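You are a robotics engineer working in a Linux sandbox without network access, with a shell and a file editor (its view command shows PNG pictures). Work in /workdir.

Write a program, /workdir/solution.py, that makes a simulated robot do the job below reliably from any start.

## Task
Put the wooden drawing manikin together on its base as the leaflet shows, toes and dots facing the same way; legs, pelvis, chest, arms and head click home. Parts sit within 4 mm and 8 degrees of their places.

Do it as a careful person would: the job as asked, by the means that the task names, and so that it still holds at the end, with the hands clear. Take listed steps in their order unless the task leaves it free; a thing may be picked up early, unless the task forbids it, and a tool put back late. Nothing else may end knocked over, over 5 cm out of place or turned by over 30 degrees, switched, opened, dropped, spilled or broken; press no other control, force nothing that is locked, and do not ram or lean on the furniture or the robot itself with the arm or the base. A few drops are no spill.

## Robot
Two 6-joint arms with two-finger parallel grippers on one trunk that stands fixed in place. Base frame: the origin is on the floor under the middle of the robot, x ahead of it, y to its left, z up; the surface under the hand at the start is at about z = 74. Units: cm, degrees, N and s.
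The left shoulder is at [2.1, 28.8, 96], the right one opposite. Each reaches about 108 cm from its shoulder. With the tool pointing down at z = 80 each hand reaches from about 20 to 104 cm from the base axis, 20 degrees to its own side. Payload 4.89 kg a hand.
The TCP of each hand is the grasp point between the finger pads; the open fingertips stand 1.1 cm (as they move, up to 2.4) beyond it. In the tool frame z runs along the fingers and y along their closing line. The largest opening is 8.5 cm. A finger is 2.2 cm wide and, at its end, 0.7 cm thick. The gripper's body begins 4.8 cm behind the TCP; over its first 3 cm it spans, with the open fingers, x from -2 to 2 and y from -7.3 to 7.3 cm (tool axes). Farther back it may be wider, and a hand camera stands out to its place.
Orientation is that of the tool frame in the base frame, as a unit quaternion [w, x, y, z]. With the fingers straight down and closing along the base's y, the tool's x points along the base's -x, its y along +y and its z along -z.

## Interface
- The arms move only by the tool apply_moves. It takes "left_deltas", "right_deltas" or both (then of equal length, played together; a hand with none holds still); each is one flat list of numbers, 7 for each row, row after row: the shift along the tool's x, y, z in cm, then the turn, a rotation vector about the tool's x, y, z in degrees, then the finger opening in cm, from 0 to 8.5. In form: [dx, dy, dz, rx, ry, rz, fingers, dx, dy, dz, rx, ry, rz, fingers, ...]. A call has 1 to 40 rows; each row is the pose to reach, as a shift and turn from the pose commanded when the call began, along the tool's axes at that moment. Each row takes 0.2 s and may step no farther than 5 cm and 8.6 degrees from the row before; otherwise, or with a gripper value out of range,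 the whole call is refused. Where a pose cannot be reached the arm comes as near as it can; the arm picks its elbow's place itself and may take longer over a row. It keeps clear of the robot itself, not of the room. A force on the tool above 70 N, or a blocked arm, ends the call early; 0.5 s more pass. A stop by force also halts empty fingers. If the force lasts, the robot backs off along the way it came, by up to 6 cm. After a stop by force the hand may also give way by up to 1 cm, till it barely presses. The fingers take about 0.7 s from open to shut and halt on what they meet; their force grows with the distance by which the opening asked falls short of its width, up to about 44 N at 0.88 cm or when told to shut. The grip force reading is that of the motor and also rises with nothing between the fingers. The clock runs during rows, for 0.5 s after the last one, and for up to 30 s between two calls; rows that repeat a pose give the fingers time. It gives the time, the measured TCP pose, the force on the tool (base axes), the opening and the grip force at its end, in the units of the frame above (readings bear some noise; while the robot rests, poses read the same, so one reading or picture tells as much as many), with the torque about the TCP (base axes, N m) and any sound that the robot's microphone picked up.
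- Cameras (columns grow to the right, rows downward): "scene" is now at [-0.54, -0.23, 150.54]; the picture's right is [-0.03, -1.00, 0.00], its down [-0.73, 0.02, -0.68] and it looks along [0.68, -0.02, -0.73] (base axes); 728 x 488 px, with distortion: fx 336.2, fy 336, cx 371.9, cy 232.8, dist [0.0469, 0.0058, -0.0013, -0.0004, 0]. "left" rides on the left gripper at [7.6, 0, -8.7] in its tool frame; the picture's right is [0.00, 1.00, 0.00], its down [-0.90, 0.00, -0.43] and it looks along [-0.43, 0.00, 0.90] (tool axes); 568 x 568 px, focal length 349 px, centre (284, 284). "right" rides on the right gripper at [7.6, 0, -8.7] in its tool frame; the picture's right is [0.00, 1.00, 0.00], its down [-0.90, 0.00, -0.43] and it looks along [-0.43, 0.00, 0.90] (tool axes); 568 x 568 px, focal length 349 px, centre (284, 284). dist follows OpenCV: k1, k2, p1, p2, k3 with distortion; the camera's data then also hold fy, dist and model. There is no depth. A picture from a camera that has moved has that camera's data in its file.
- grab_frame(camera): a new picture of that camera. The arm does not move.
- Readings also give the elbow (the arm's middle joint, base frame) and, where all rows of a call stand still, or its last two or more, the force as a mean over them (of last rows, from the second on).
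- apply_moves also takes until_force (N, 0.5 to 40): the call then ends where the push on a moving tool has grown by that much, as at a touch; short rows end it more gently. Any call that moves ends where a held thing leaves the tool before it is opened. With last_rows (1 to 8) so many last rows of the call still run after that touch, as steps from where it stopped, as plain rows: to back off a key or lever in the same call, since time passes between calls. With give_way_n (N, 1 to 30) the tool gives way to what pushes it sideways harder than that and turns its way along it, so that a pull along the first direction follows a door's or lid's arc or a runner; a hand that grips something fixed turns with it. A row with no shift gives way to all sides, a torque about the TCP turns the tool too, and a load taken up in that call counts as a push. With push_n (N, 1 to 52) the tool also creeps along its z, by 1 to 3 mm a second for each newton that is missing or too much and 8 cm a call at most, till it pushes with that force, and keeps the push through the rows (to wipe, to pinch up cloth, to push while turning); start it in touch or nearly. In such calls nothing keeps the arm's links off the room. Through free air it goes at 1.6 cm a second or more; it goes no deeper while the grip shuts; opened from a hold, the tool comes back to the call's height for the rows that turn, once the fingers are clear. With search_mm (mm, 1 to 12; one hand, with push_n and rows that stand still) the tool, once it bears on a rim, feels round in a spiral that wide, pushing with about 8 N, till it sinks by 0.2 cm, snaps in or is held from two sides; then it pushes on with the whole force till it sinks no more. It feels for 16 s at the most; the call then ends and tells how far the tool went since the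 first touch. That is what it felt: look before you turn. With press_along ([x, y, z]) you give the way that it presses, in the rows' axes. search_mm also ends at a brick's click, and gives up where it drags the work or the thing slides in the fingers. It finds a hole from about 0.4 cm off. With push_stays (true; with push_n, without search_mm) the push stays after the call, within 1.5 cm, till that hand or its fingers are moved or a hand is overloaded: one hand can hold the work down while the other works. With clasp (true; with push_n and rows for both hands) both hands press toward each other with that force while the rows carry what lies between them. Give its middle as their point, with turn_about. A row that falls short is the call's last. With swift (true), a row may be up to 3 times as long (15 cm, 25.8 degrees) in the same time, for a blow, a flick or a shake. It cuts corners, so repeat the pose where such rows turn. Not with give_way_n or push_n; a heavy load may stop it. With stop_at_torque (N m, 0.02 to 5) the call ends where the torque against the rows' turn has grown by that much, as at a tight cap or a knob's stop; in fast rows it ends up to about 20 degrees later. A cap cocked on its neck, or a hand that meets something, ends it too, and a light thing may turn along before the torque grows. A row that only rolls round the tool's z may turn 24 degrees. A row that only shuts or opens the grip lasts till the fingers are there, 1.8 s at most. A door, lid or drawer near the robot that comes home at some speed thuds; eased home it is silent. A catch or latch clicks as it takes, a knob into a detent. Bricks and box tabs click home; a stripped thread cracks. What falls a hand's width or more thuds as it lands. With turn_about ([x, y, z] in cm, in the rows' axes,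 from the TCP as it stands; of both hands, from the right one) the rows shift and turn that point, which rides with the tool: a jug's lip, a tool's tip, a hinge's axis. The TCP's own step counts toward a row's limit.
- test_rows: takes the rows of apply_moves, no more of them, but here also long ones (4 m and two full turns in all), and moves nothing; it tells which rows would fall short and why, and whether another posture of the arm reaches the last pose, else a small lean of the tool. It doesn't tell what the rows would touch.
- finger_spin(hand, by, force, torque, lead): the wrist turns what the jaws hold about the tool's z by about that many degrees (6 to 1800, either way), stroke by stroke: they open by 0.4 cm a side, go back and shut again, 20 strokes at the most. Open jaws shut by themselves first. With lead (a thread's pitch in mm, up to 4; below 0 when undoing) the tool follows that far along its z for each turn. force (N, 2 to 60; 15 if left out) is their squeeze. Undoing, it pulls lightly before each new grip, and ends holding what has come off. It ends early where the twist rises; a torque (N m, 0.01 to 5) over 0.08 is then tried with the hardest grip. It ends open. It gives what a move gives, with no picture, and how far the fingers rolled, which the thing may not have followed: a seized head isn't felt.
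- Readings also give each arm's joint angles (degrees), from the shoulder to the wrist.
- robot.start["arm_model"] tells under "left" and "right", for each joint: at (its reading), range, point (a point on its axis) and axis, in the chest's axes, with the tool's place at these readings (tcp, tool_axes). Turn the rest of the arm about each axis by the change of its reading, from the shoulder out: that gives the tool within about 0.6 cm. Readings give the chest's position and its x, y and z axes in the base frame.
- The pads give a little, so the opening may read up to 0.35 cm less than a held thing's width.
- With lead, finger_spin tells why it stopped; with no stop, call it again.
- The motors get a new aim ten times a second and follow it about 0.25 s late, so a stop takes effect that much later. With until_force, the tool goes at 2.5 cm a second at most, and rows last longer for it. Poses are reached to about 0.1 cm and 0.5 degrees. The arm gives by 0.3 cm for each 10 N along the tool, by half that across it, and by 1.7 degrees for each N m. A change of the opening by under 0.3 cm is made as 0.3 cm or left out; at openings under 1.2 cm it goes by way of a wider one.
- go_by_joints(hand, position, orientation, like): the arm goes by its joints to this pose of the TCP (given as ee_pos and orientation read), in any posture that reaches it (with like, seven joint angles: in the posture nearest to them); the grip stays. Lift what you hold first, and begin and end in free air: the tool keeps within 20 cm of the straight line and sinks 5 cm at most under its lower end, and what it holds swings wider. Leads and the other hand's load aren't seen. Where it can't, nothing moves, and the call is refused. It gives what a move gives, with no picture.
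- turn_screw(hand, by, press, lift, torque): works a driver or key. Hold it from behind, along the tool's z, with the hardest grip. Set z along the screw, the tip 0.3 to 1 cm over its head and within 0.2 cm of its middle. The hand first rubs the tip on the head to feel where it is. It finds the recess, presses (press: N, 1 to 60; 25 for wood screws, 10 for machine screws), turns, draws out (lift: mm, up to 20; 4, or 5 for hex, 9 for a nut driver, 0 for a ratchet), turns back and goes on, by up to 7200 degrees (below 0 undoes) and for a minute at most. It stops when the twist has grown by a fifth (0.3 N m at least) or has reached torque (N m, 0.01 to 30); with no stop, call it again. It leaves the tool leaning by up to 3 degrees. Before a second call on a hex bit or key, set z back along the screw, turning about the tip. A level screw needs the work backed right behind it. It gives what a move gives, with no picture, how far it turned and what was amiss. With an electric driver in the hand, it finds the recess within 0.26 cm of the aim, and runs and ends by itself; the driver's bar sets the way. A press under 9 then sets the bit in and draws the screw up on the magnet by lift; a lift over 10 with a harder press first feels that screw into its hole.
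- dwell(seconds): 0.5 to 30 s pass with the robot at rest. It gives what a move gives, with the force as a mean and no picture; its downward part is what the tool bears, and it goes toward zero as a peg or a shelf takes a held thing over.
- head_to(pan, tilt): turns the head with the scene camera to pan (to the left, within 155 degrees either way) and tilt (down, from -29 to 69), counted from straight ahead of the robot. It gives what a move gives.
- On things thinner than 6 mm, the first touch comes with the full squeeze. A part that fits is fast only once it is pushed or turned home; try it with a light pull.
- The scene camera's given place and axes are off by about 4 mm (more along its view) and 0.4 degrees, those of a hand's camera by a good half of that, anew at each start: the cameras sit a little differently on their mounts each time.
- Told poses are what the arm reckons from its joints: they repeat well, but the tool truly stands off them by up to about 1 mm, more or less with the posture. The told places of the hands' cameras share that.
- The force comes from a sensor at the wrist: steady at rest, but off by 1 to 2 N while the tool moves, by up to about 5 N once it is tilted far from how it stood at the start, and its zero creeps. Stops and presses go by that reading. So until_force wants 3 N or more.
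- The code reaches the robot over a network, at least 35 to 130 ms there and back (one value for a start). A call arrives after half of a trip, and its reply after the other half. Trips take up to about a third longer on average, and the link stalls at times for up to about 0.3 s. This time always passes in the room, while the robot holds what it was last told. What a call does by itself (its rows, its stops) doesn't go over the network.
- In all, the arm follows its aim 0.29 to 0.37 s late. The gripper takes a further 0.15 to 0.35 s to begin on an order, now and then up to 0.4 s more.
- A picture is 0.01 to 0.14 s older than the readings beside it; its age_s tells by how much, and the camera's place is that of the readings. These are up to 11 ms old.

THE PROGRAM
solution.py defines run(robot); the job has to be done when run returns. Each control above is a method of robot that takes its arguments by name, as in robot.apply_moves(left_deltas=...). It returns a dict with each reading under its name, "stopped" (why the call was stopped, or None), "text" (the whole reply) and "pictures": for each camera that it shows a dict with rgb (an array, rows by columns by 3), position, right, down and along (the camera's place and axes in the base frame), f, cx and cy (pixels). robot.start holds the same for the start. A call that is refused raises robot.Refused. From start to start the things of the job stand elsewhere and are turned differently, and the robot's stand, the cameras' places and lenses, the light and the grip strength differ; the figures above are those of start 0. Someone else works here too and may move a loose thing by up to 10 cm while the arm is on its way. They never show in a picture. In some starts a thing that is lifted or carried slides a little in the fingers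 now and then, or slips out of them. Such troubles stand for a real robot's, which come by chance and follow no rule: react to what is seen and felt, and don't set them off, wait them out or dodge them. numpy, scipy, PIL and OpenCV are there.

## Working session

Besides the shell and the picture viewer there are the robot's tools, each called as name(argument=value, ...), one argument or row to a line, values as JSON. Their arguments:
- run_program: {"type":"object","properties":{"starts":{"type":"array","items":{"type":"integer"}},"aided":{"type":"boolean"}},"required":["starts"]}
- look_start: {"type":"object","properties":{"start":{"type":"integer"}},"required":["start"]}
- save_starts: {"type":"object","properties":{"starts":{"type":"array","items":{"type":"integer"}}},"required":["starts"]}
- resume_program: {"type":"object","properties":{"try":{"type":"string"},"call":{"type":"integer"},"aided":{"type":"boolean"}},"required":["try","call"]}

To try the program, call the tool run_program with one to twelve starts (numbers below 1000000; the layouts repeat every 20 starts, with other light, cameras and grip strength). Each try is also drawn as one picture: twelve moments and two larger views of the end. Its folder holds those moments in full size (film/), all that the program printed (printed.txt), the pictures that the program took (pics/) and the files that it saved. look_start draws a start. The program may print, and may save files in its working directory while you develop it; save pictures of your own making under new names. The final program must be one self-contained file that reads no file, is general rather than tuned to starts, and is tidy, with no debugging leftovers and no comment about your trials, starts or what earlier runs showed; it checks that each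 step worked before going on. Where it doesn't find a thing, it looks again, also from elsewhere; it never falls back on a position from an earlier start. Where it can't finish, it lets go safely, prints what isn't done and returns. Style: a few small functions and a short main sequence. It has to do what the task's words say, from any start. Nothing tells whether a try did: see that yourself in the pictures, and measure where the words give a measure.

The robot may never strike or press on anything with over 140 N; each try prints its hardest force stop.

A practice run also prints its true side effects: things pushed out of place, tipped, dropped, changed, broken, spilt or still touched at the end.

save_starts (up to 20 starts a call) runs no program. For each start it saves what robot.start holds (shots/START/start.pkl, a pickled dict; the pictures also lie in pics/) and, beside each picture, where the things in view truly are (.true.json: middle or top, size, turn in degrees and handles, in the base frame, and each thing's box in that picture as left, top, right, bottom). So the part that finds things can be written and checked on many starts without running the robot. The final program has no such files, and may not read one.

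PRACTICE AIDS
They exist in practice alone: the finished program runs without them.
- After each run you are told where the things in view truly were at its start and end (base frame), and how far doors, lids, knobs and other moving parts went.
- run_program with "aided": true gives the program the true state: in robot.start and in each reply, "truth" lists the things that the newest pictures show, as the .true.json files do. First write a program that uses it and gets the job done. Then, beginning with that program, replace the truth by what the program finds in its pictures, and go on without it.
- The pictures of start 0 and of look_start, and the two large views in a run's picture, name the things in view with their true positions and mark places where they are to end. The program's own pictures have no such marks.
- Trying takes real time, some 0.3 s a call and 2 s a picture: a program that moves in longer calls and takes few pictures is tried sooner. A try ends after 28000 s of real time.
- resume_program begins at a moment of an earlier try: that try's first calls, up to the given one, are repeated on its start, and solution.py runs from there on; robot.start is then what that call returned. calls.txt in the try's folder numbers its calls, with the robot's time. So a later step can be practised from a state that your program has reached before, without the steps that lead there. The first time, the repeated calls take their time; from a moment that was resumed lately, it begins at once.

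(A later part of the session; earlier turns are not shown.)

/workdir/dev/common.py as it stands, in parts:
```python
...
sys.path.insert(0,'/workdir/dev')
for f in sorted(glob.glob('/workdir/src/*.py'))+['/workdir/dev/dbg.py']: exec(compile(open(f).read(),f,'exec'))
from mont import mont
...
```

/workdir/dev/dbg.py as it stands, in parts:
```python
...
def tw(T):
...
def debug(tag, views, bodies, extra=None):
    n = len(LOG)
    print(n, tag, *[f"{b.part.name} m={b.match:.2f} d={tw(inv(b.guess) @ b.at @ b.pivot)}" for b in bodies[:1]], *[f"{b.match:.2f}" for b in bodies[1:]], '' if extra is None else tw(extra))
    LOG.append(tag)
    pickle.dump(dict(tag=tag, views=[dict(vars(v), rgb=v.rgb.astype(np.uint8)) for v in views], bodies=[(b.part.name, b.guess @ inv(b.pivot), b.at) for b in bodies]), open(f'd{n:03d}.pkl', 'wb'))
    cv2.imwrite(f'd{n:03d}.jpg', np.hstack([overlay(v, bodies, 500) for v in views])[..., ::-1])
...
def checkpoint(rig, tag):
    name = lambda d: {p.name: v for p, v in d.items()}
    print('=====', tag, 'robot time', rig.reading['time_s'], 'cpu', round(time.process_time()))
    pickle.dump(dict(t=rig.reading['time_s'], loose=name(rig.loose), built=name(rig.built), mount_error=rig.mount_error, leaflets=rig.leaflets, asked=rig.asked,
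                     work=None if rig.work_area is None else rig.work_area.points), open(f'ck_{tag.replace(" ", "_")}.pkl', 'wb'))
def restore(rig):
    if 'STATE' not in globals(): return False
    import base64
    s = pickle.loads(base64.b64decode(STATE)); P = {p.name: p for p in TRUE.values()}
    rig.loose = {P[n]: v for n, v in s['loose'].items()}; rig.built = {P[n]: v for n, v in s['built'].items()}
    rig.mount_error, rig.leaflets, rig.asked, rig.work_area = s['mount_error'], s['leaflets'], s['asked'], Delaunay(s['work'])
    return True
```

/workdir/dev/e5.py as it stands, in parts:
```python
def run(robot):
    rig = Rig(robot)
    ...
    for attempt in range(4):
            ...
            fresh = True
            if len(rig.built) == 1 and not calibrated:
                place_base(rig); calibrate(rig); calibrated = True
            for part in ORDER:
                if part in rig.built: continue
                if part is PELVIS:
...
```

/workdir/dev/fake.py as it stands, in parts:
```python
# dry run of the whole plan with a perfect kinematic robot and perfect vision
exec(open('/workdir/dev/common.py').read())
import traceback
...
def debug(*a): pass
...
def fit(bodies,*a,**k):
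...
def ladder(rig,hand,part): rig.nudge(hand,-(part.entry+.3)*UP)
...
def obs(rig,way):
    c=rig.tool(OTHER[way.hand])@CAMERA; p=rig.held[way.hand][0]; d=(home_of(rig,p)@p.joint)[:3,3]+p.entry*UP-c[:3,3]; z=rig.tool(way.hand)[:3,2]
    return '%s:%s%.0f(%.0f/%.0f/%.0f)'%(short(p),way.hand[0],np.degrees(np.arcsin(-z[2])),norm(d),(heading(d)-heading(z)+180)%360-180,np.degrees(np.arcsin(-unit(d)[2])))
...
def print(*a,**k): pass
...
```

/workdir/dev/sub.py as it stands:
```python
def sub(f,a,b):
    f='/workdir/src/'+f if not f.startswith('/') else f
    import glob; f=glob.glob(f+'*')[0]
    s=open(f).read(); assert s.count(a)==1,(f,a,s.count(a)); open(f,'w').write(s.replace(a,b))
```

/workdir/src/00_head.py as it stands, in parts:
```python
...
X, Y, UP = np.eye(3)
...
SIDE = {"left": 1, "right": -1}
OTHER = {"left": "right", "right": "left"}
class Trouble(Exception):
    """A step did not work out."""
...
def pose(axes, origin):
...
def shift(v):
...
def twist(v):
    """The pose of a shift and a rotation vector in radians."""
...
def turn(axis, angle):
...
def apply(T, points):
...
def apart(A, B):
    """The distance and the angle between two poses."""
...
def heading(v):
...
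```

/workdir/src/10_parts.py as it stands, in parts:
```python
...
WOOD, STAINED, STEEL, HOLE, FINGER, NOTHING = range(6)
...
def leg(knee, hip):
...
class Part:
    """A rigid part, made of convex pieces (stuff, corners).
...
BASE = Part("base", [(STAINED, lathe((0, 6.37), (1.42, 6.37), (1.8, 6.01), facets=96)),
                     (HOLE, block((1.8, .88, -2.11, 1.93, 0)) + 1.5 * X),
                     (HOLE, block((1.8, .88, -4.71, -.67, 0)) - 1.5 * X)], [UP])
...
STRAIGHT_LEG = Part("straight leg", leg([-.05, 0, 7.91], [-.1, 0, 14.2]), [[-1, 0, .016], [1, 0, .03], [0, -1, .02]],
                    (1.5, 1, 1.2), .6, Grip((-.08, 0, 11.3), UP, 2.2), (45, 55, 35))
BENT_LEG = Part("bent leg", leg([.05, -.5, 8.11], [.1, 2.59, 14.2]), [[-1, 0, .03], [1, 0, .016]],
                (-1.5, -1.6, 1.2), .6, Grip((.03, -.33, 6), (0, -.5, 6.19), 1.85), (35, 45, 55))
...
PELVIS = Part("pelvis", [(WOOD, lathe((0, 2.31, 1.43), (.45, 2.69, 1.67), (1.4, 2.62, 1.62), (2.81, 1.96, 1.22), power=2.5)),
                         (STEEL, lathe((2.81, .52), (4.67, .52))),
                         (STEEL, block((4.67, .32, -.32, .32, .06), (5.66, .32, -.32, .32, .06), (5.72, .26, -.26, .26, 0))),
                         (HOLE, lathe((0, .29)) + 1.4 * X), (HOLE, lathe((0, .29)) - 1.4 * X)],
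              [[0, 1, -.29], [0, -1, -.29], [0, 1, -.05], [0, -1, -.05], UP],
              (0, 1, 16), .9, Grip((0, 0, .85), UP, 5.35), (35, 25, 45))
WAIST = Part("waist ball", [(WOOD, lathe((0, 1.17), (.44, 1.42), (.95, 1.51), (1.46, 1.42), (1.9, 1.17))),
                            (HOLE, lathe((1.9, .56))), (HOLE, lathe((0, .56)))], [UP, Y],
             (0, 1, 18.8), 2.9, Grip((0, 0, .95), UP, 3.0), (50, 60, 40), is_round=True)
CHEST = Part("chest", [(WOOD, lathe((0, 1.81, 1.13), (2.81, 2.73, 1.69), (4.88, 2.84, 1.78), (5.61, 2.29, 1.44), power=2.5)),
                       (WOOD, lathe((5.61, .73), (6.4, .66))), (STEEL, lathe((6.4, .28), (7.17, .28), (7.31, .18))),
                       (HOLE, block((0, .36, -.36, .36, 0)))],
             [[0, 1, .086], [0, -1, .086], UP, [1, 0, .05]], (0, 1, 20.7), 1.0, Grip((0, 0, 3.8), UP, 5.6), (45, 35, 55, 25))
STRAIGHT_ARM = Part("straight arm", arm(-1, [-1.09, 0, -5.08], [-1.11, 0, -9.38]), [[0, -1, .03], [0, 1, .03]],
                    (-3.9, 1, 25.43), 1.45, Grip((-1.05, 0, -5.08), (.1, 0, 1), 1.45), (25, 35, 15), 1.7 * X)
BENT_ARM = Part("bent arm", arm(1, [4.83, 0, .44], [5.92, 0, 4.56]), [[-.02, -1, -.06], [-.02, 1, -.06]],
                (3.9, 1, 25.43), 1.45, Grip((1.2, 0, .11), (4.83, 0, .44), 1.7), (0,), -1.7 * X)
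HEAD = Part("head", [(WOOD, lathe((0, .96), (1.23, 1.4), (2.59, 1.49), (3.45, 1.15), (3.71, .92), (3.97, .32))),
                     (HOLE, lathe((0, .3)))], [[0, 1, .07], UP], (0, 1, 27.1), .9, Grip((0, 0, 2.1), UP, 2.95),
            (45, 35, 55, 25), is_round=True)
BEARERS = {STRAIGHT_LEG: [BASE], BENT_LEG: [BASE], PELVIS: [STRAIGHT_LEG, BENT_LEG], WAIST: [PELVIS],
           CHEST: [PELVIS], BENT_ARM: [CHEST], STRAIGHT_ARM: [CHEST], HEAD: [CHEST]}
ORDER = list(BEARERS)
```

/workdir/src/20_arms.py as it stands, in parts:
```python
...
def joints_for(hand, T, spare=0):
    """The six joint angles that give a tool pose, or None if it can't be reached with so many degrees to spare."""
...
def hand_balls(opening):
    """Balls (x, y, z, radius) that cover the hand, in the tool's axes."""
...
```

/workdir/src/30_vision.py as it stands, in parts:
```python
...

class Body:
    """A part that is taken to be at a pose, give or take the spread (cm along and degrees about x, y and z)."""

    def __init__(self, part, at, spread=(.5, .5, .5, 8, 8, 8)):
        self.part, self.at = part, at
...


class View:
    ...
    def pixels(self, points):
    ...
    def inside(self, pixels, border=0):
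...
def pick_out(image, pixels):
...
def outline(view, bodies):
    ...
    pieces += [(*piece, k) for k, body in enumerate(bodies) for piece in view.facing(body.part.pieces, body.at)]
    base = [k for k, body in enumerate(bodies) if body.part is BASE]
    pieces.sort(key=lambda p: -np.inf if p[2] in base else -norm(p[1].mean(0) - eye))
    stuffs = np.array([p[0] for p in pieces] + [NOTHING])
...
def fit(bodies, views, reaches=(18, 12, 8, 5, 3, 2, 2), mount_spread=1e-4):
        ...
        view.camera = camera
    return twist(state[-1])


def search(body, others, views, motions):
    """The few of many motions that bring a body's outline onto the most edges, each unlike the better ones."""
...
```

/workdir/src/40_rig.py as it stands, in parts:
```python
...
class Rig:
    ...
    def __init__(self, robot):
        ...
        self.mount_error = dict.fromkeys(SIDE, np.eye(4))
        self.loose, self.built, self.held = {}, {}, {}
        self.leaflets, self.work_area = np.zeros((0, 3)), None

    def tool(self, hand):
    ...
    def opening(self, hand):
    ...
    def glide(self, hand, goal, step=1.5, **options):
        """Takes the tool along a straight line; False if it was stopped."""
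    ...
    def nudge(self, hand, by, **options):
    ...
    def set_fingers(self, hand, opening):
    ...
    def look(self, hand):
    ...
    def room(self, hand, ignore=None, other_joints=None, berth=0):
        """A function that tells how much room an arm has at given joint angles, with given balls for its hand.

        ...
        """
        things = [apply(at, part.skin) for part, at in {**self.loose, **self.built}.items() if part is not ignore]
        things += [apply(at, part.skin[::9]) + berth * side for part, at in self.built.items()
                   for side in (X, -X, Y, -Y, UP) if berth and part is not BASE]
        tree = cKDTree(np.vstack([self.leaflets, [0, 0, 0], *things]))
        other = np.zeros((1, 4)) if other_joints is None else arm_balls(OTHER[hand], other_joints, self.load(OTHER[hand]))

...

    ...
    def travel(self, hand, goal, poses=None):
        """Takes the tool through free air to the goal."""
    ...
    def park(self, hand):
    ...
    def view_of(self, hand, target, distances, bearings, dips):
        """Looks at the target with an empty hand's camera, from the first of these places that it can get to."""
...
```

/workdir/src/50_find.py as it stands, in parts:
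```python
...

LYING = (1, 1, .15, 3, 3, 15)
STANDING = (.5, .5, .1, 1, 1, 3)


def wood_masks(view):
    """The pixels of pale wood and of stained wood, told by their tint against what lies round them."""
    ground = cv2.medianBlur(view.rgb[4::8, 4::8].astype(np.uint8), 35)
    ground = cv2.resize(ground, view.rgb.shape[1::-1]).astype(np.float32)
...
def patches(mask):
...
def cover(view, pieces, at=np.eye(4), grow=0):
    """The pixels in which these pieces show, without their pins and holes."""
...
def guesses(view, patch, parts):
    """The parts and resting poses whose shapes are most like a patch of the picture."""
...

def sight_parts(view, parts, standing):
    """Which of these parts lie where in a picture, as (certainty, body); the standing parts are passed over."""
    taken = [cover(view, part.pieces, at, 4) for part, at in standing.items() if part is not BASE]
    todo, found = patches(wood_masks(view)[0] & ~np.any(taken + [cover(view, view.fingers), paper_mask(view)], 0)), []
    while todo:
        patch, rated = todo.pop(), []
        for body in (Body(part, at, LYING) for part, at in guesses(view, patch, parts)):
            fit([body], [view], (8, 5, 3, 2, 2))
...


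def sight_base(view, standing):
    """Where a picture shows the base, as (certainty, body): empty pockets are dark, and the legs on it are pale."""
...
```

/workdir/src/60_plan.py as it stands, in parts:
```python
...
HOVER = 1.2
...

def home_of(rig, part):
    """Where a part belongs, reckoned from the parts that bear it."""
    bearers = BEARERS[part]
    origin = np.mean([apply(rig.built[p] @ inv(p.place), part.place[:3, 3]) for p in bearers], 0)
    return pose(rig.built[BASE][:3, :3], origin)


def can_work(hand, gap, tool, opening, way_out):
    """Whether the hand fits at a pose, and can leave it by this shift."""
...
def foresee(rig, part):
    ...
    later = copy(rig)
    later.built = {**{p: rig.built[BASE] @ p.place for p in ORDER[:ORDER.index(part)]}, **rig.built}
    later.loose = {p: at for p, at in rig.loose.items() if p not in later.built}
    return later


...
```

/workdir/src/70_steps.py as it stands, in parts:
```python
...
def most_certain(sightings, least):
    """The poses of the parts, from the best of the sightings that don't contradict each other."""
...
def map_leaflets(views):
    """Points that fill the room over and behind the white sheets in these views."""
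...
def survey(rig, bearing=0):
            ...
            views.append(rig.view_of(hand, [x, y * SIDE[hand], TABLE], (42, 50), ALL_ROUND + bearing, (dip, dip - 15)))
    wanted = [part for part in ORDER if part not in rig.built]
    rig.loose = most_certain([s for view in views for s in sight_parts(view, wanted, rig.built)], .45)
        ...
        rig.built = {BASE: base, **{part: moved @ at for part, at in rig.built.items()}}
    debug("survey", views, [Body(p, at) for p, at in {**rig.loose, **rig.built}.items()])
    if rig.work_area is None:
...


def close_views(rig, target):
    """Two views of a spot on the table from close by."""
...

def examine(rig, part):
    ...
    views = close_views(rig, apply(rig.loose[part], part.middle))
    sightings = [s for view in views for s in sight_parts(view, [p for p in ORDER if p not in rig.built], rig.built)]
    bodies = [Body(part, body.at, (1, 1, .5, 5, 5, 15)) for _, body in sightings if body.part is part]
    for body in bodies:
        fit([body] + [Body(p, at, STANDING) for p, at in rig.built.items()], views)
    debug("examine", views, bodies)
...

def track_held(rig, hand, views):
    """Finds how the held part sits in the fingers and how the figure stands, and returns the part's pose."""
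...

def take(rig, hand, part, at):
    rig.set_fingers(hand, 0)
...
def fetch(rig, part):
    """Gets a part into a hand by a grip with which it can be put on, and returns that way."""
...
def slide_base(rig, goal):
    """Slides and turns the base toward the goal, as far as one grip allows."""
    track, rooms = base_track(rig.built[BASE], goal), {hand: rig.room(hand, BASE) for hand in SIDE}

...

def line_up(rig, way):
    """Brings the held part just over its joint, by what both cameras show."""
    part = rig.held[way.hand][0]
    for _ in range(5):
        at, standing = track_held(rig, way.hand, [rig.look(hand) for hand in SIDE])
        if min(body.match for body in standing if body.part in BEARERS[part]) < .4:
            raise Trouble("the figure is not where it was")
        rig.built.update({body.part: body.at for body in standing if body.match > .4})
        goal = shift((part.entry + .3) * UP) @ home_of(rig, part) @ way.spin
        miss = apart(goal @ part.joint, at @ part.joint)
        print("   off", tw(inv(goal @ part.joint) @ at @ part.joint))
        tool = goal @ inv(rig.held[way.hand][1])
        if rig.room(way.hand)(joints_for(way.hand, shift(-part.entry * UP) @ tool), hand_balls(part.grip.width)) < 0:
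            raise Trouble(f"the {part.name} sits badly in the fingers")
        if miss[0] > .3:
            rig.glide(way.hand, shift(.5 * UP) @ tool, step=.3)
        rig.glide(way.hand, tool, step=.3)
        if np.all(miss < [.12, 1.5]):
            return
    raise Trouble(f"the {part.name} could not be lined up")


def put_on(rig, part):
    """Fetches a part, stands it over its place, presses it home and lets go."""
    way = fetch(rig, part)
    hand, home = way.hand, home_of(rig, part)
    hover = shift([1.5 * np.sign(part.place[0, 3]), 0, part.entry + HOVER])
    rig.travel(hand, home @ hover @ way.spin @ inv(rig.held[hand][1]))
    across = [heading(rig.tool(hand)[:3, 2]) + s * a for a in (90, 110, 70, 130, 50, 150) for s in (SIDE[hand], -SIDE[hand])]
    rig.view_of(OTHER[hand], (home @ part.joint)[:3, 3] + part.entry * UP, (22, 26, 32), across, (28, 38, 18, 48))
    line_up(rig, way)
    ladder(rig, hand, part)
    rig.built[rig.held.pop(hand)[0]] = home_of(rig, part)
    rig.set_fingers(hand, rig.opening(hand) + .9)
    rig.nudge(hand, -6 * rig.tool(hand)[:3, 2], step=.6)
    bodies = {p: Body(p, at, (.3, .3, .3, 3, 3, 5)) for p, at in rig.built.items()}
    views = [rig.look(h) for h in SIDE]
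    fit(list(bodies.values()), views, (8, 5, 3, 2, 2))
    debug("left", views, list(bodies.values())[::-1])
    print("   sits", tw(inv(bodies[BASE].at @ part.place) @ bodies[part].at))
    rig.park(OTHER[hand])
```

```bash
cd /workdir && cat > /tmp/p.py <<'E'
import sys,re; sys.path.insert(0,'/workdir/dev')
from sub import sub
sub('10','''BEARERS = {STRAIGHT_LEG: [BASE], BENT_LEG: [BASE], PELVIS: [STRAIGHT_LEG, BENT_LEG], WAIST: [PELVIS],
           CHEST: [PELVIS], BENT_ARM: [CHEST], STRAIGHT_ARM: [CHEST], HEAD: [CHEST]}
ORDER = list(BEARERS)
''','''ORDER = [STRAIGHT_LEG, BENT_LEG, PELVIS, WAIST, CHEST, BENT_ARM, STRAIGHT_ARM, HEAD]


@cache
def figure_of(count):
    """The base with so many parts on it, as one rigid thing."""
    pieces = [(stuff, np.maximum(apply(part.place, points), [-np.inf, -np.inf, 1.8]))
              for part in ORDER[:count] for stuff, points in part.pieces if stuff != HOLE]
    return Part("figure", BASE.pieces[:1] + BASE.pieces[1 + count:] + pieces, [UP]) if count else BASE
''')
sub('30','''    base = [k for k, body in enumerate(bodies) if body.part is BASE]
    pieces.sort(key=lambda p: -np.inf if p[2] in base else''','''    base = [k for k, body in enumerate(bodies) if body.part not in ORDER]
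    pieces.sort(key=lambda p: -np.inf if p[2] in base and p[0] in (STAINED, HOLE) else''')
sub('30','''    return twist(state[-1])


def search''','''    return twist(state[-1])


def search''')
sub('40','''        self.loose, self.built, self.held = {}, {}, {}
        self.leaflets, self.work_area = np.zeros((0, 3)), None
''','''        self.loose, self.held = {}, {}
        self.base, self.done = None, 0
        self.leaflets, self.work_area = np.zeros((0, 3)), None

    def figure(self, spread=STANDING):
        return Body(figure_of(self.done), self.base, spread)

    def things(self):
        return self.loose if self.base is None else {**self.loose, figure_of(self.done): self.base}
''')
sub('40','''        things = [apply(at, part.skin) for part, at in {**self.loose, **self.built}.items() if part is not ignore]
        things += [apply(at, part.skin[::9]) + berth * side for part, at in self.built.items()
                   for side in (X, -X, Y, -Y, UP) if berth and part is not BASE]
''','''        things = [apply(at, part.skin) for part, at in self.things().items() if part is not ignore]
        things += [apply(self.base @ part.place, part.skin[::9]) + berth * side
                   for part in ORDER[:self.done] for side in (X, -X, Y, -Y, UP) if berth]
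''')
sub('50','''LYING = (1, 1, .15, 3, 3, 15)
STANDING = (.5, .5, .1, 1, 1, 3)


''','')
sub('30','''class Body:''','''LYING = (1, 1, .15, 3, 3, 15)
STANDING = (.5, .5, .1, .3, .3, 3)
HELD = (.3, .3, .3, 3, 3, 3)
FIXED = (.02, .02, .02, .02, .02, .02)


class Body:''')
sub('30','spread=(.5, .5, .5, 8, 8, 8)','spread')
sub('50','''def sight_parts(view, parts, standing):
    """Which of these parts lie where in a picture, as (certainty, body); the standing parts are passed over."""
    taken = [cover(view, part.pieces, at, 4) for part, at in standing.items() if part is not BASE]
''','''def sight_parts(view, done, base):
    """Which loose parts lie where in a picture, as (certainty, body), with so many parts done on a base at this pose."""
    taken = [cover(view, part.pieces, base @ part.place, 4) for part in ORDER[:done]]
''')
sub('50','guesses(view, patch, parts)):','guesses(view, patch, ORDER[done:])):')
p='/workdir/src/50_find.py'; s=open(p).read(); a=s.index('def sight_base(')
s=s[:a]+'''def sight_base(view, done):
    """Where a picture shows the base, as (certainty, body): empty pockets are dark, and the parts on it are pale."""
    pale = [p for part in ORDER[:done] for p in apply(part.place, part.skin[::20])]
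    dark = [leg.place[:3, 3] + [0, y, .6] for leg in ORDER[done:2] for y in np.linspace(-2.8, .6, 12)]

    def contrast(at):
        return pick_out(view.rgb, view.pixels(apply(at, pale + dark))).sum(1) @ np.repeat([1, -1], [len(pale), len(dark)])

    found = []
    for patch in patches(wood_masks(view)[1]):
        for _, at in guesses(view, patch, [BASE])[:1]:
            disc = Body(BASE, at, STANDING)
            fit([disc], [view])
            body = Body(figure_of(done), max((disc.at @ turn(UP, yaw) for yaw in range(0, 360, 3)), key=contrast), STANDING)
            fit([body], [view], (5, 3, 2, 2))
            shape = cover(view, BASE.pieces[:1], body.at)
            whole = view.inside(view.pixels(apply(body.at, BASE.skin))).mean()
            found.append((body.match ** .5 * whole * (shape & patch).sum() / (shape | patch).sum(), body))
    return found
'''
open(p,'w').write(s)
sub('60','''def home_of(rig, part):
    """Where a part belongs, reckoned from the parts that bear it."""
    bearers = BEARERS[part]
    origin = np.mean([apply(rig.built[p] @ inv(p.place), part.place[:3, 3]) for p in bearers], 0)
    return pose(rig.built[BASE][:3, :3], origin)


''','')
sub('60','home_of(rig, part)','rig.base @ part.place')
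sub('60','''    later.built = {**{p: rig.built[BASE] @ p.place for p in ORDER[:ORDER.index(part)]}, **rig.built}
    later.loose = {p: at for p, at in rig.loose.items() if p not in later.built}
''','''    later.done = ORDER.index(part)
    later.loose = {p: at for p, at in rig.loose.items() if p in ORDER[later.done:]}
''')
sub('60','{**rig.loose, **rig.built}.items()','rig.things().items()')
sub('60','rig.built[BASE]','rig.base')
p='/workdir/src/70_steps.py'; s=open(p).read()
a=s.index('    wanted = [part for'); b=s.index('def close_views(')
s=s[:a]+'''    _, figure = max((s for view in views for s in sight_base(view, rig.done) if s[0] > .5), key=first, default=(0, None))
    if figure is None:
        raise Trouble("the base was not seen")
    rig.base = figure.at
    rig.loose = most_certain([s for view in views for s in sight_parts(view, rig.done, rig.base)], .45)
    debug("survey", views, [Body(p, at, FIXED) for p, at in rig.things().items()])
    if rig.work_area is None:
        rig.leaflets = map_leaflets(views)
    missing = [part.name for part in ORDER[rig.done:] if part not in rig.loose]
    if missing:
        raise Trouble("not seen: " + ", ".join(missing))
    if rig.work_area is None:
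        rig.work_area = Delaunay(np.vstack([apply(at, part.skin[::9])[:, :2] for part, at in rig.things().items()]))


'''+s[b:]
s=s.replace('key=first','key=lambda s: s[0]')
s=s.replace('sight_parts(view, [p for p in ORDER if p not in rig.built], rig.built)','sight_parts(view, rig.done, rig.base)')
s=s.replace('[body] + [Body(p, at, STANDING) for p, at in rig.built.items()]','[body, rig.figure()]')
a=s.index('def track_held('); b=s.index('def take(')
s=s[:a]+'''SLIDES = np.array([shift([x, 0, z]) for x, z in product(np.arange(-1.8, 1.9, .15), repeat=2)])
SLIPS = np.vstack([SLIDES @ turn(Y, angle) for angle in np.arange(-24, 25, 1.2)])


def track_held(rig, hand, views, figure_spread=FIXED):
    """Finds how the held part sits in the fingers, and returns its pose and the figure as they are seen."""
    (part, in_hand), tool = rig.held[hand], rig.tool(hand)

    def fitted(motion):
        bodies = [Body(part, motion @ tool @ in_hand, HELD), rig.figure(figure_spread)]
        fit(bodies, views, (10, 6, 4, 3, 2, 2))
        return bodies

    tries = [fitted(np.eye(4))]
    if tries[0][0].match < .75:
        tries += map(fitted, search(Body(part, tool @ in_hand, HELD), tries[0][1:], views, tool @ SLIPS @ inv(tool)))
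    held, figure = max(tries, key=lambda bodies: bodies[0].match)
    debug("held", views, [held, figure], inv(tool) @ held.at @ inv(in_hand))
    if held.match < .4:
        raise Trouble(f"the {part.name} has shifted in the fingers")
    rig.held[hand] = part, inv(tool) @ held.at
    return held.at, figure


'''+s[b:]
s=s.replace('rig.built[BASE]','rig.base')
a=s.index('def line_up(')
s=s[:a]+'''def line_up(rig, way):
    """Brings the held part just over its joint, by what both cameras show."""
    part = rig.held[way.hand][0]
    for spread in [STANDING] + [FIXED] * 5:
        at, figure = track_held(rig, way.hand, [rig.look(hand) for hand in SIDE], spread)
        if figure.match < .35:
            raise Trouble("the figure is not where it was")
        if spread is STANDING:
            rig.base = figure.at
        goal = shift((part.entry + .3) * UP) @ rig.base @ part.place @ way.spin
        miss = apart(goal @ part.joint, at @ part.joint)
        print("   off", tw(inv(goal @ part.joint) @ at @ part.joint))
        tool = goal @ inv(rig.held[way.hand][1])
        if rig.room(way.hand)(joints_for(way.hand, shift(-part.entry * UP) @ tool), hand_balls(part.grip.width)) < 0:
            raise Trouble(f"the {part.name} sits badly in the fingers")
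        if miss[0] > .3:
            rig.glide(way.hand, shift(.5 * UP) @ tool, step=.3)
        if np.any(miss > [.05, .7]):
            rig.glide(way.hand, tool, step=.3)
        if np.all(miss < [.15, 1.5]):
            return
    raise Trouble(f"the {part.name} could not be lined up")


def put_on(rig, part):
    """Fetches a part, stands it over its place, presses it home and lets go."""
    way = fetch(rig, part)
    hand, home = way.hand, rig.base @ part.place
    hover = shift([1.5 * np.sign(part.place[0, 3]), 0, part.entry + HOVER])
    rig.travel(hand, home @ hover @ way.spin @ inv(rig.held[hand][1]))
    across = [heading(rig.tool(hand)[:3, 2]) + s * a for a in (90, 110, 70, 130, 50, 150) for s in (SIDE[hand], -SIDE[hand])]
    rig.view_of(OTHER[hand], (home @ part.joint)[:3, 3] + part.entry * UP, (22, 26, 32), across, (28, 38, 18, 48))
    line_up(rig, way)
    ladder(rig, hand, part)
    del rig.held[hand]
    rig.set_fingers(hand, rig.opening(hand) + .9)
    rig.nudge(hand, -6 * rig.tool(hand)[:3, 2], step=.6)
    bodies = [Body(part, rig.base @ part.place, HELD), rig.figure()]
    views = [rig.look(h) for h in SIDE]
    fit(bodies, views, (8, 5, 3, 2, 2))
    debug("left", views, bodies)
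    rig.base, rig.done = bodies[1].at, rig.done + 1
    print("   sits", tw(inv(rig.base @ part.place) @ bodies[0].at), tw(rig.base))
    rig.park(OTHER[hand])
'''
open(p,'w').write(s)
for f in ('dbg','fake','e5'):
    p=f'/workdir/dev/{f}.py'; s=open(p).read()
    s=s.replace('home_of(rig, part)','(rig.base @ part.place)').replace('home_of(rig,p)','rig.base@p.place').replace('rig.built[BASE]','rig.base')
    s=s.replace('built=name(rig.built)','base=rig.base, done=rig.done').replace("rig.built = {P[n]: v for n, v in s['built'].items()}","rig.base, rig.done = s['base'], s['done']")
    s=s.replace('len(rig.built) == 1','rig.done == 0').replace('if part in rig.built','if part in ORDER[:rig.done]')
    open(p,'w').write(s)
sub('/workdir/dev/dbg.py',"bodies=[(b.part.name,","done=[k for k in range(9) for b in bodies if b.part is figure_of(k)], bodies=[(b.part.name,")
E
python3 /tmp/p.py && grep -n "built\|BEARERS\|home_of" src/*.py; python3 dev/fake.py 4 && dev/mk.sh dev/dbg.py dev/e5.py
```

```text
4 None [73.  2.] cpu 22 t 586 n 212 minx 64 (edge 62) maxz 111 slide SL:r46(22/-90/28) BL:r32(22/-90/18) mvP mvSA P:l29(22/90/28) WB:l50(22/110/18) C:l45(22/130/28) BA:r-4(22/-90/28) SA:r37(22/-90/28) H:r44(22/-110/28)
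```

run_program(
  starts=[0,25],
  aided=true,
)

```text
start 0: the program ran to its end; ended at 1214 s after 521 calls; force stops 0; side effects: none; picture: runs/014_start0/film.png
truly, at the start (base frame, cm): manikin base middle [63.1, -8.2, 74.9], turned -161.0 degrees; waist ball middle [90.1, 18.0, 74.9], turned -12.0 degrees; straight leg middle [59.8, -27.9, 75.1], turned -92.0 degrees; bent leg middle [63.8, 14.6, 75.1], turned -106.0 degrees; pelvis block middle [76.9, -19.1, 75.1], turned -11.0 degrees; chest block middle [85.5, 2.9, 75.7], turned -131.0 degrees; straight arm middle [78.1, 15.9, 74.7], turned -107.0 degrees; bent arm middle [69.8, -34.8, 74.6], turned -110.0 degrees; manikin head middle [84.0, -32.1, 75.4], turned -139.0 degrees
truly, at the end (base frame, cm): manikin base middle [72.7, 2.6, 74.9], turned -25.0 degrees; waist ball middle [75.4, 11.4, 76.7], turned -33.0 degrees; straight leg middle [73.9, 2.0, 83.0], turned -24.0 degrees; bent leg middle [70.8, 1.9, 83.0], turned -25.0 degrees; pelvis block middle [75.6, 10.6, 77.0], turned -173.0 degrees; chest block middle [74.9, 16.0, 76.0], turned -173.0 degrees; straight arm middle [69.8, 13.1, 76.4], turned 54.0 degrees; bent arm middle [88.2, 1.0, 74.6], turned 86.0 degrees; manikin head middle [84.0, -32.2, 75.4], turned -139.0 degrees; crayon box middle [68.0, 58.5, 74.8], turned 7.0 degrees; red mailer right inner wall middle [68.7, 67.6, 74.1], turned to 0.0 degrees (shut 90.0, open 0.0); red mailer right front ear middle [61.1, 74.3, 74.1], turned to -0.0 degrees (shut 90.0, open 0.0); red mailer right wall top middle [68.7, 70.5, 74.1], turned to -0.0 degrees (shut 90.0, open 0.0); nib box middle [79.0, 58.0, 74.8], turned -100.0 degrees; red mailer right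 outer wall middle [68.7, 73.5, 74.1], turned to -0.0 degrees (shut 90.0, open 0.0)
truly, parts that move: red mailer right inner wall turns from 90 (shut) to 0 (open) degrees: 0 at the start, 0 to 0 on the way, 0 at the end; red mailer right front ear turns from 90 (shut) to 0 (open) degrees: -0 at the start, -0 to -0 on the way, -0 at the end; red mailer right wall top turns from 90 (shut) to 0 (open) degrees: -0 at the start, -0 to -0 on the way, -0 at the end; red mailer right outer wall turns from 90 (shut) to 0 (open) degrees: -0 at the start, -0 to -0 on the way, -0 at the end
4.1 stop stopped in row 16  {}
TROUBLE the straight arm is no longer in the fingers
69 survey straight arm m=0.00 d=[0.00 0.00 0.00 | 0.0 -0.0 -0.0] 0.00 0.00 
===== survey robot time 1029.6 cpu 194
===== straight arm robot time 1029.6 cpu 194
70 examine straight arm m=1.00 d=[-0.04 0.01 -0.05 | -0.1 -0.2 0.0] 1.00 
71 examine straight arm m=1.00 d=[-0.01 0.00 -0.03 | 1.0 -0.2 -0.0] 0.98 
72 before grip straight arm m=1.00 d=[0.02 0.02 0.00 | -0.0 0.2 -0.0] 
gripped t 1072.8 [83.09 11.11 76.6 ] F [0.0, 0.8, 0.5] T [-0.11, -0.02, -0.01] w 1.44 g 43.4 stop  {}
73 held straight arm m=0.99 d=[0.03 -0.03 -0.02 | -0.5 0.1 0.8] 1.00 [0.05 0.02 0.00 | -0.5 -0.1 -0.8]
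74 examine straight arm m=1.00 d=[-0.02 -0.01 -0.03 | -0.0 -0.2 0.0] 1.00 
75 before grip straight arm m=1.00 d=[-0.07 0.05 -0.01 | 0.3 0.1 -0.1] 
gripped t 1121.2 [76.25 16.62 76.83] F [0.2, -0.5, 2.3] T [0.07, 0.27, -0.02] w 1.33 g 43.4 stop  {}
76 held straight arm m=0.94 d=[0.08 -0.01 -0.06 | -0.6 0.3 -0.7] 0.69 [0.04 -0.02 0.07 | -0.9 -0.4 0.2]
77 held straight arm m=0.89 d=[0.00 -0.02 0.03 | 0.2 0.2 -0.2] 0.72 [-0.02 -0.01 -0.04 | -0.0 -0.1 0.3]
   off [-1.32 -0.09 0.94 | 0.3 0.4 1.4]
78 held straight arm m=0.88 d=[-0.01 -0.00 0.01 | -0.2 0.2 -0.4] 0.76 [-0.02 0.02 -0.01 | 0.2 0.3 0.3]
   off [0.08 -0.02 0.01 | -0.4 -0.1 -0.3]
lined t 1143.1 [68.25  2.38 96.85] F [1.3, -1.2, 0.0] T [0.11, 0.22, 0.18] w 1.33 g 43.8 stop  {}
touch h=0.07 t 1148.0 [68.24  2.39 95.15] F [1.0, -2.3, 0.9] T [0.15, 0.19, 0.16] w 1.33 g 43.5 stop stopped in row 21  {}
press 8 h=-0.07 t 1151.1 [68.25  2.53 94.99] F [1.7, -1.9, 2.8] T [0.17, 0.13, 0.21] w 1.33 g 43.7 stop stopped in row 12  {}
press 10 h=-0.14 t 1154.2 [68.27  2.75 94.91] F [1.1, -1.6, 2.9] T [0.19, 0.08, 0.18] w 1.33 g 43.8 stop stopped in row 13  {}
press 12 h=-0.18 t 1157.9 [68.25  2.9  94.85] F [0.1, -1.1, 2.9] T [0.2, -0.03, 0.06] w 1.33 g 43.7 stop stopped in row 15  {}
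press 14 h=-0.25 t 1161.0 [68.3   2.98 94.77] F [0.1, -1.7, 3.3] T [0.09, 0.18, 0.16] w 1.33 g 43.3 stop stopped in row 13  {}
press 16 h=-0.41 t 1165.4 [68.33  3.17 94.59] F [0.1, -2.8, 2.1] T [0.22, 0.07, 0.2] w 1.25 g 43.7 stop stopped in row 19  {}
press 18 h=-0.50 t 1169.9 [68.38  3.39 94.47] F [0.1, -2.0, 4.0] T [0.2, 0.07, 0.24] w 1.25 g 43.7 stop stopped in row 19  {}
press 20 h=-0.58 t 1174.5 [68.42  3.44 94.39] F [-0.4, -2.2, 4.9] T [0.18, 0.08, 0.29] w 1.25 g 43.4 stop stopped in row 20  {}
TROUBLE the straight arm is no longer in the fingers
TROUBLE the base was not seen

start 25: the program ran to its end; ended at 439 s after 165 calls; force stops 0; side effects: none; picture: runs/014_start25/film.png
truly, at the start (base frame, cm): manikin base middle [70.4, -1.5, 74.9], turned 162.0 degrees; waist ball middle [89.0, -18.6, 74.9], turned -89.0 degrees; straight leg middle [59.4, -24.5, 75.1], turned -89.0 degrees; bent leg middle [66.2, 24.2, 75.1], turned -88.0 degrees; pelvis block middle [79.3, -16.0, 75.1], turned 147.0 degrees; chest block middle [87.4, 16.6, 75.7], turned 127.0 degrees; straight arm middle [85.6, 25.8, 74.7], turned -88.0 degrees; bent arm middle [67.3, -22.2, 74.6], turned -88.0 degrees; manikin head middle [86.3, -3.2, 75.4], turned -158.0 degrees
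truly, at the end (base frame, cm): manikin base middle [73.1, 2.3, 74.9], turned -18.0 degrees; waist ball middle [89.0, -18.6, 74.9], turned -89.0 degrees; straight leg middle [74.4, 1.8, 83.1], turned -18.0 degrees; bent leg middle [70.9, 21.2, 76.1], turned -15.0 degrees; pelvis block middle [79.3, -16.0, 75.1], turned 147.0 degrees; chest block middle [87.4, 16.6, 75.7], turned 127.0 degrees; straight arm middle [85.6, 25.8, 74.7], turned -88.0 degrees; bent arm middle [67.3, -22.2, 74.6], turned -88.0 degrees; manikin head middle [86.3, -3.2, 75.4], turned -158.0 degrees; crayon box middle [68.0, 63.5, 74.8], turned 7.0 degrees; red mailer right inner wall middle [68.7, 72.6, 74.1], turned to 0.0 degrees (shut 90.0, open 0.0); nib box middle [79.0, 63.0, 74.8], turned -100.0 degrees; red mailer right front ear middle [61.1, 79.3, 74.1], turned to -0.0 degrees (shut 90.0, open 0.0); red mailer right wall top middle [68.7, 75.5, 74.1], turned to -0.0 degrees (shut 90.0, open 0.0)
truly, parts that move: red mailer right inner wall turns from 90 (shut) to 0 (open) degrees: 0 at the start, 0 to 0 on the way, 0 at the end; red mailer right front ear turns from 90 (shut) to 0 (open) degrees: -0 at the start, -0 to -0 on the way, -0 at the end; red mailer right wall top turns from 90 (shut) to 0 (open) degrees: -0 at the start, -0 to -0 on the way, -0 at the end
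 m=0.00 d=[-0.00 0.00 -0.00 | 0.0 -0.0 0.0] 0.00 0.00 0.00 0.00 0.00 0.00 0.00 0.00 
===== survey robot time 180.1 cpu 115
===== straight leg robot time 180.1 cpu 115
8 examine straight leg m=0.97 d=[-0.03 0.01 0.07 | -0.5 0.2 -0.1] 0.97 
9 before grip straight leg m=0.89 d=[0.01 -0.03 -0.00 | 0.2 -0.2 0.1] 
gripped t 239.6 [ 59.27 -23.03  76.82] F [0.4, -2.9, -1.4] T [0.5, 0.04, -0.02] w 2.07 g 31.8 stop  {}
10 held straight leg m=0.79 d=[-0.00 -0.05 -0.02 | 0.1 -0.6 -0.3] 0.95 [-0.06 -0.05 -0.03 | -0.7 0.1 -0.2]
11 held straight leg m=0.57 d=[0.03 0.03 -0.08 | -0.5 -0.5 -0.9] 0.85 [0.09 0.08 0.06 | 0.9 -0.6 0.4]
   off [1.66 0.05 0.86 | 0.0 -0.4 -0.8]
12 held straight leg m=0.53 d=[0.04 -0.03 0.00 | 0.0 0.2 0.3] 0.85 [-0.04 -0.02 0.03 | -0.2 0.2 -0.2]
   off [0.15 0.01 0.05 | -0.0 -0.2 0.1]
13 held straight leg m=0.55 d=[0.03 -0.01 -0.02 | 0.1 0.1 0.0] 0.86 [-0.02 0.00 0.04 | -0.0 0.1 -0.0]
   off [0.05 -0.04 0.05 | 0.0 -0.0 0.1]
lined t 265.3 [73.2   3.23 88.36] F [0.6, -1.8, -3.1] T [0.09, -0.12, 0.09] w 2.07 g 31.5 stop  {}
touch h=0.12 t 268.3 [73.2   3.27 87.52] F [1.1, -1.6, -1.9] T [0.08, -0.09, 0.06] w 2.07 g 32.3 stop stopped in row 12  {}
press 8 h=0.11 t 270.8 [73.24  3.27 87.51] F [0.9, -1.8, -2.0] T [0.05, -0.26, 0.11] w 2.07 g 31.7 stop stopped in row 10  {}
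press 10 h=0.10 t 273.3 [73.18  3.3  87.5 ] F [1.1, -1.2, -0.5] T [0.06, -0.22, 0.06] w 2.07 g 32.1 stop stopped in row 10  {}
press 12 h=0.07 t 276.4 [73.25  3.27 87.47] F [1.3, -1.5, -0.6] T [0.12, -0.15, 0.11] w 2.07 g 31.5 stop stopped in row 13  {}
press 14 h=0.02 t 280.0 [73.27  3.27 87.42] F [0.2, -2.1, -1.4] T [0.03, -0.22, 0.06] w 2.07 g 32.0 stop stopped in row 15  {'heard': 'snap'}
14 left straight leg m=0.62 d=[-0.07 -0.03 0.03 | -0.1 -0.2 -0.3] 0.86 
   sits [0.00 -0.06 0.00 | 0.0 -0.2 -0.4] [73.10 2.29 74.03 | -0.0 -0.2 -17.9]
===== bent leg robot time 290.1 cpu 131
15 examine bent leg m=0.96 d=[0.01 0.04 -0.02 | -0.3 -0.1 0.0] 0.96 
16 before grip bent leg m=0.97 d=[0.02 0.15 0.01 | -0.3 0.5 0.0] 
gripped t 318.6 [66.64 27.03 76.58] F [0.2, -0.1, -0.3] T [0.02, 0.06, 0.0] w 1.99 g 31.8 stop  {}
17 held bent leg m=0.83 d=[-0.10 0.10 0.00 | 0.1 1.3 0.5] 0.00 [0.05 -0.12 0.00 | 1.2 -0.5 -0.5]
TROUBLE the bent leg is no longer in the fingers
18 survey pelvis m=0.00 d=[-0.00 -0.00 -0.00 | 0.0 -0.0 -0.0] 0.00 0.00 0.00 0.00 0.00 0.00 
TROUBLE not seen: bent leg
19 survey pelvis m=0.00 d=[0.00 -0.00 0.00 | 0.0 -0.0 -0.0] 0.00 0.00 0.00 0.00 0.00 0.00 
TROUBLE not seen: bent leg
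```

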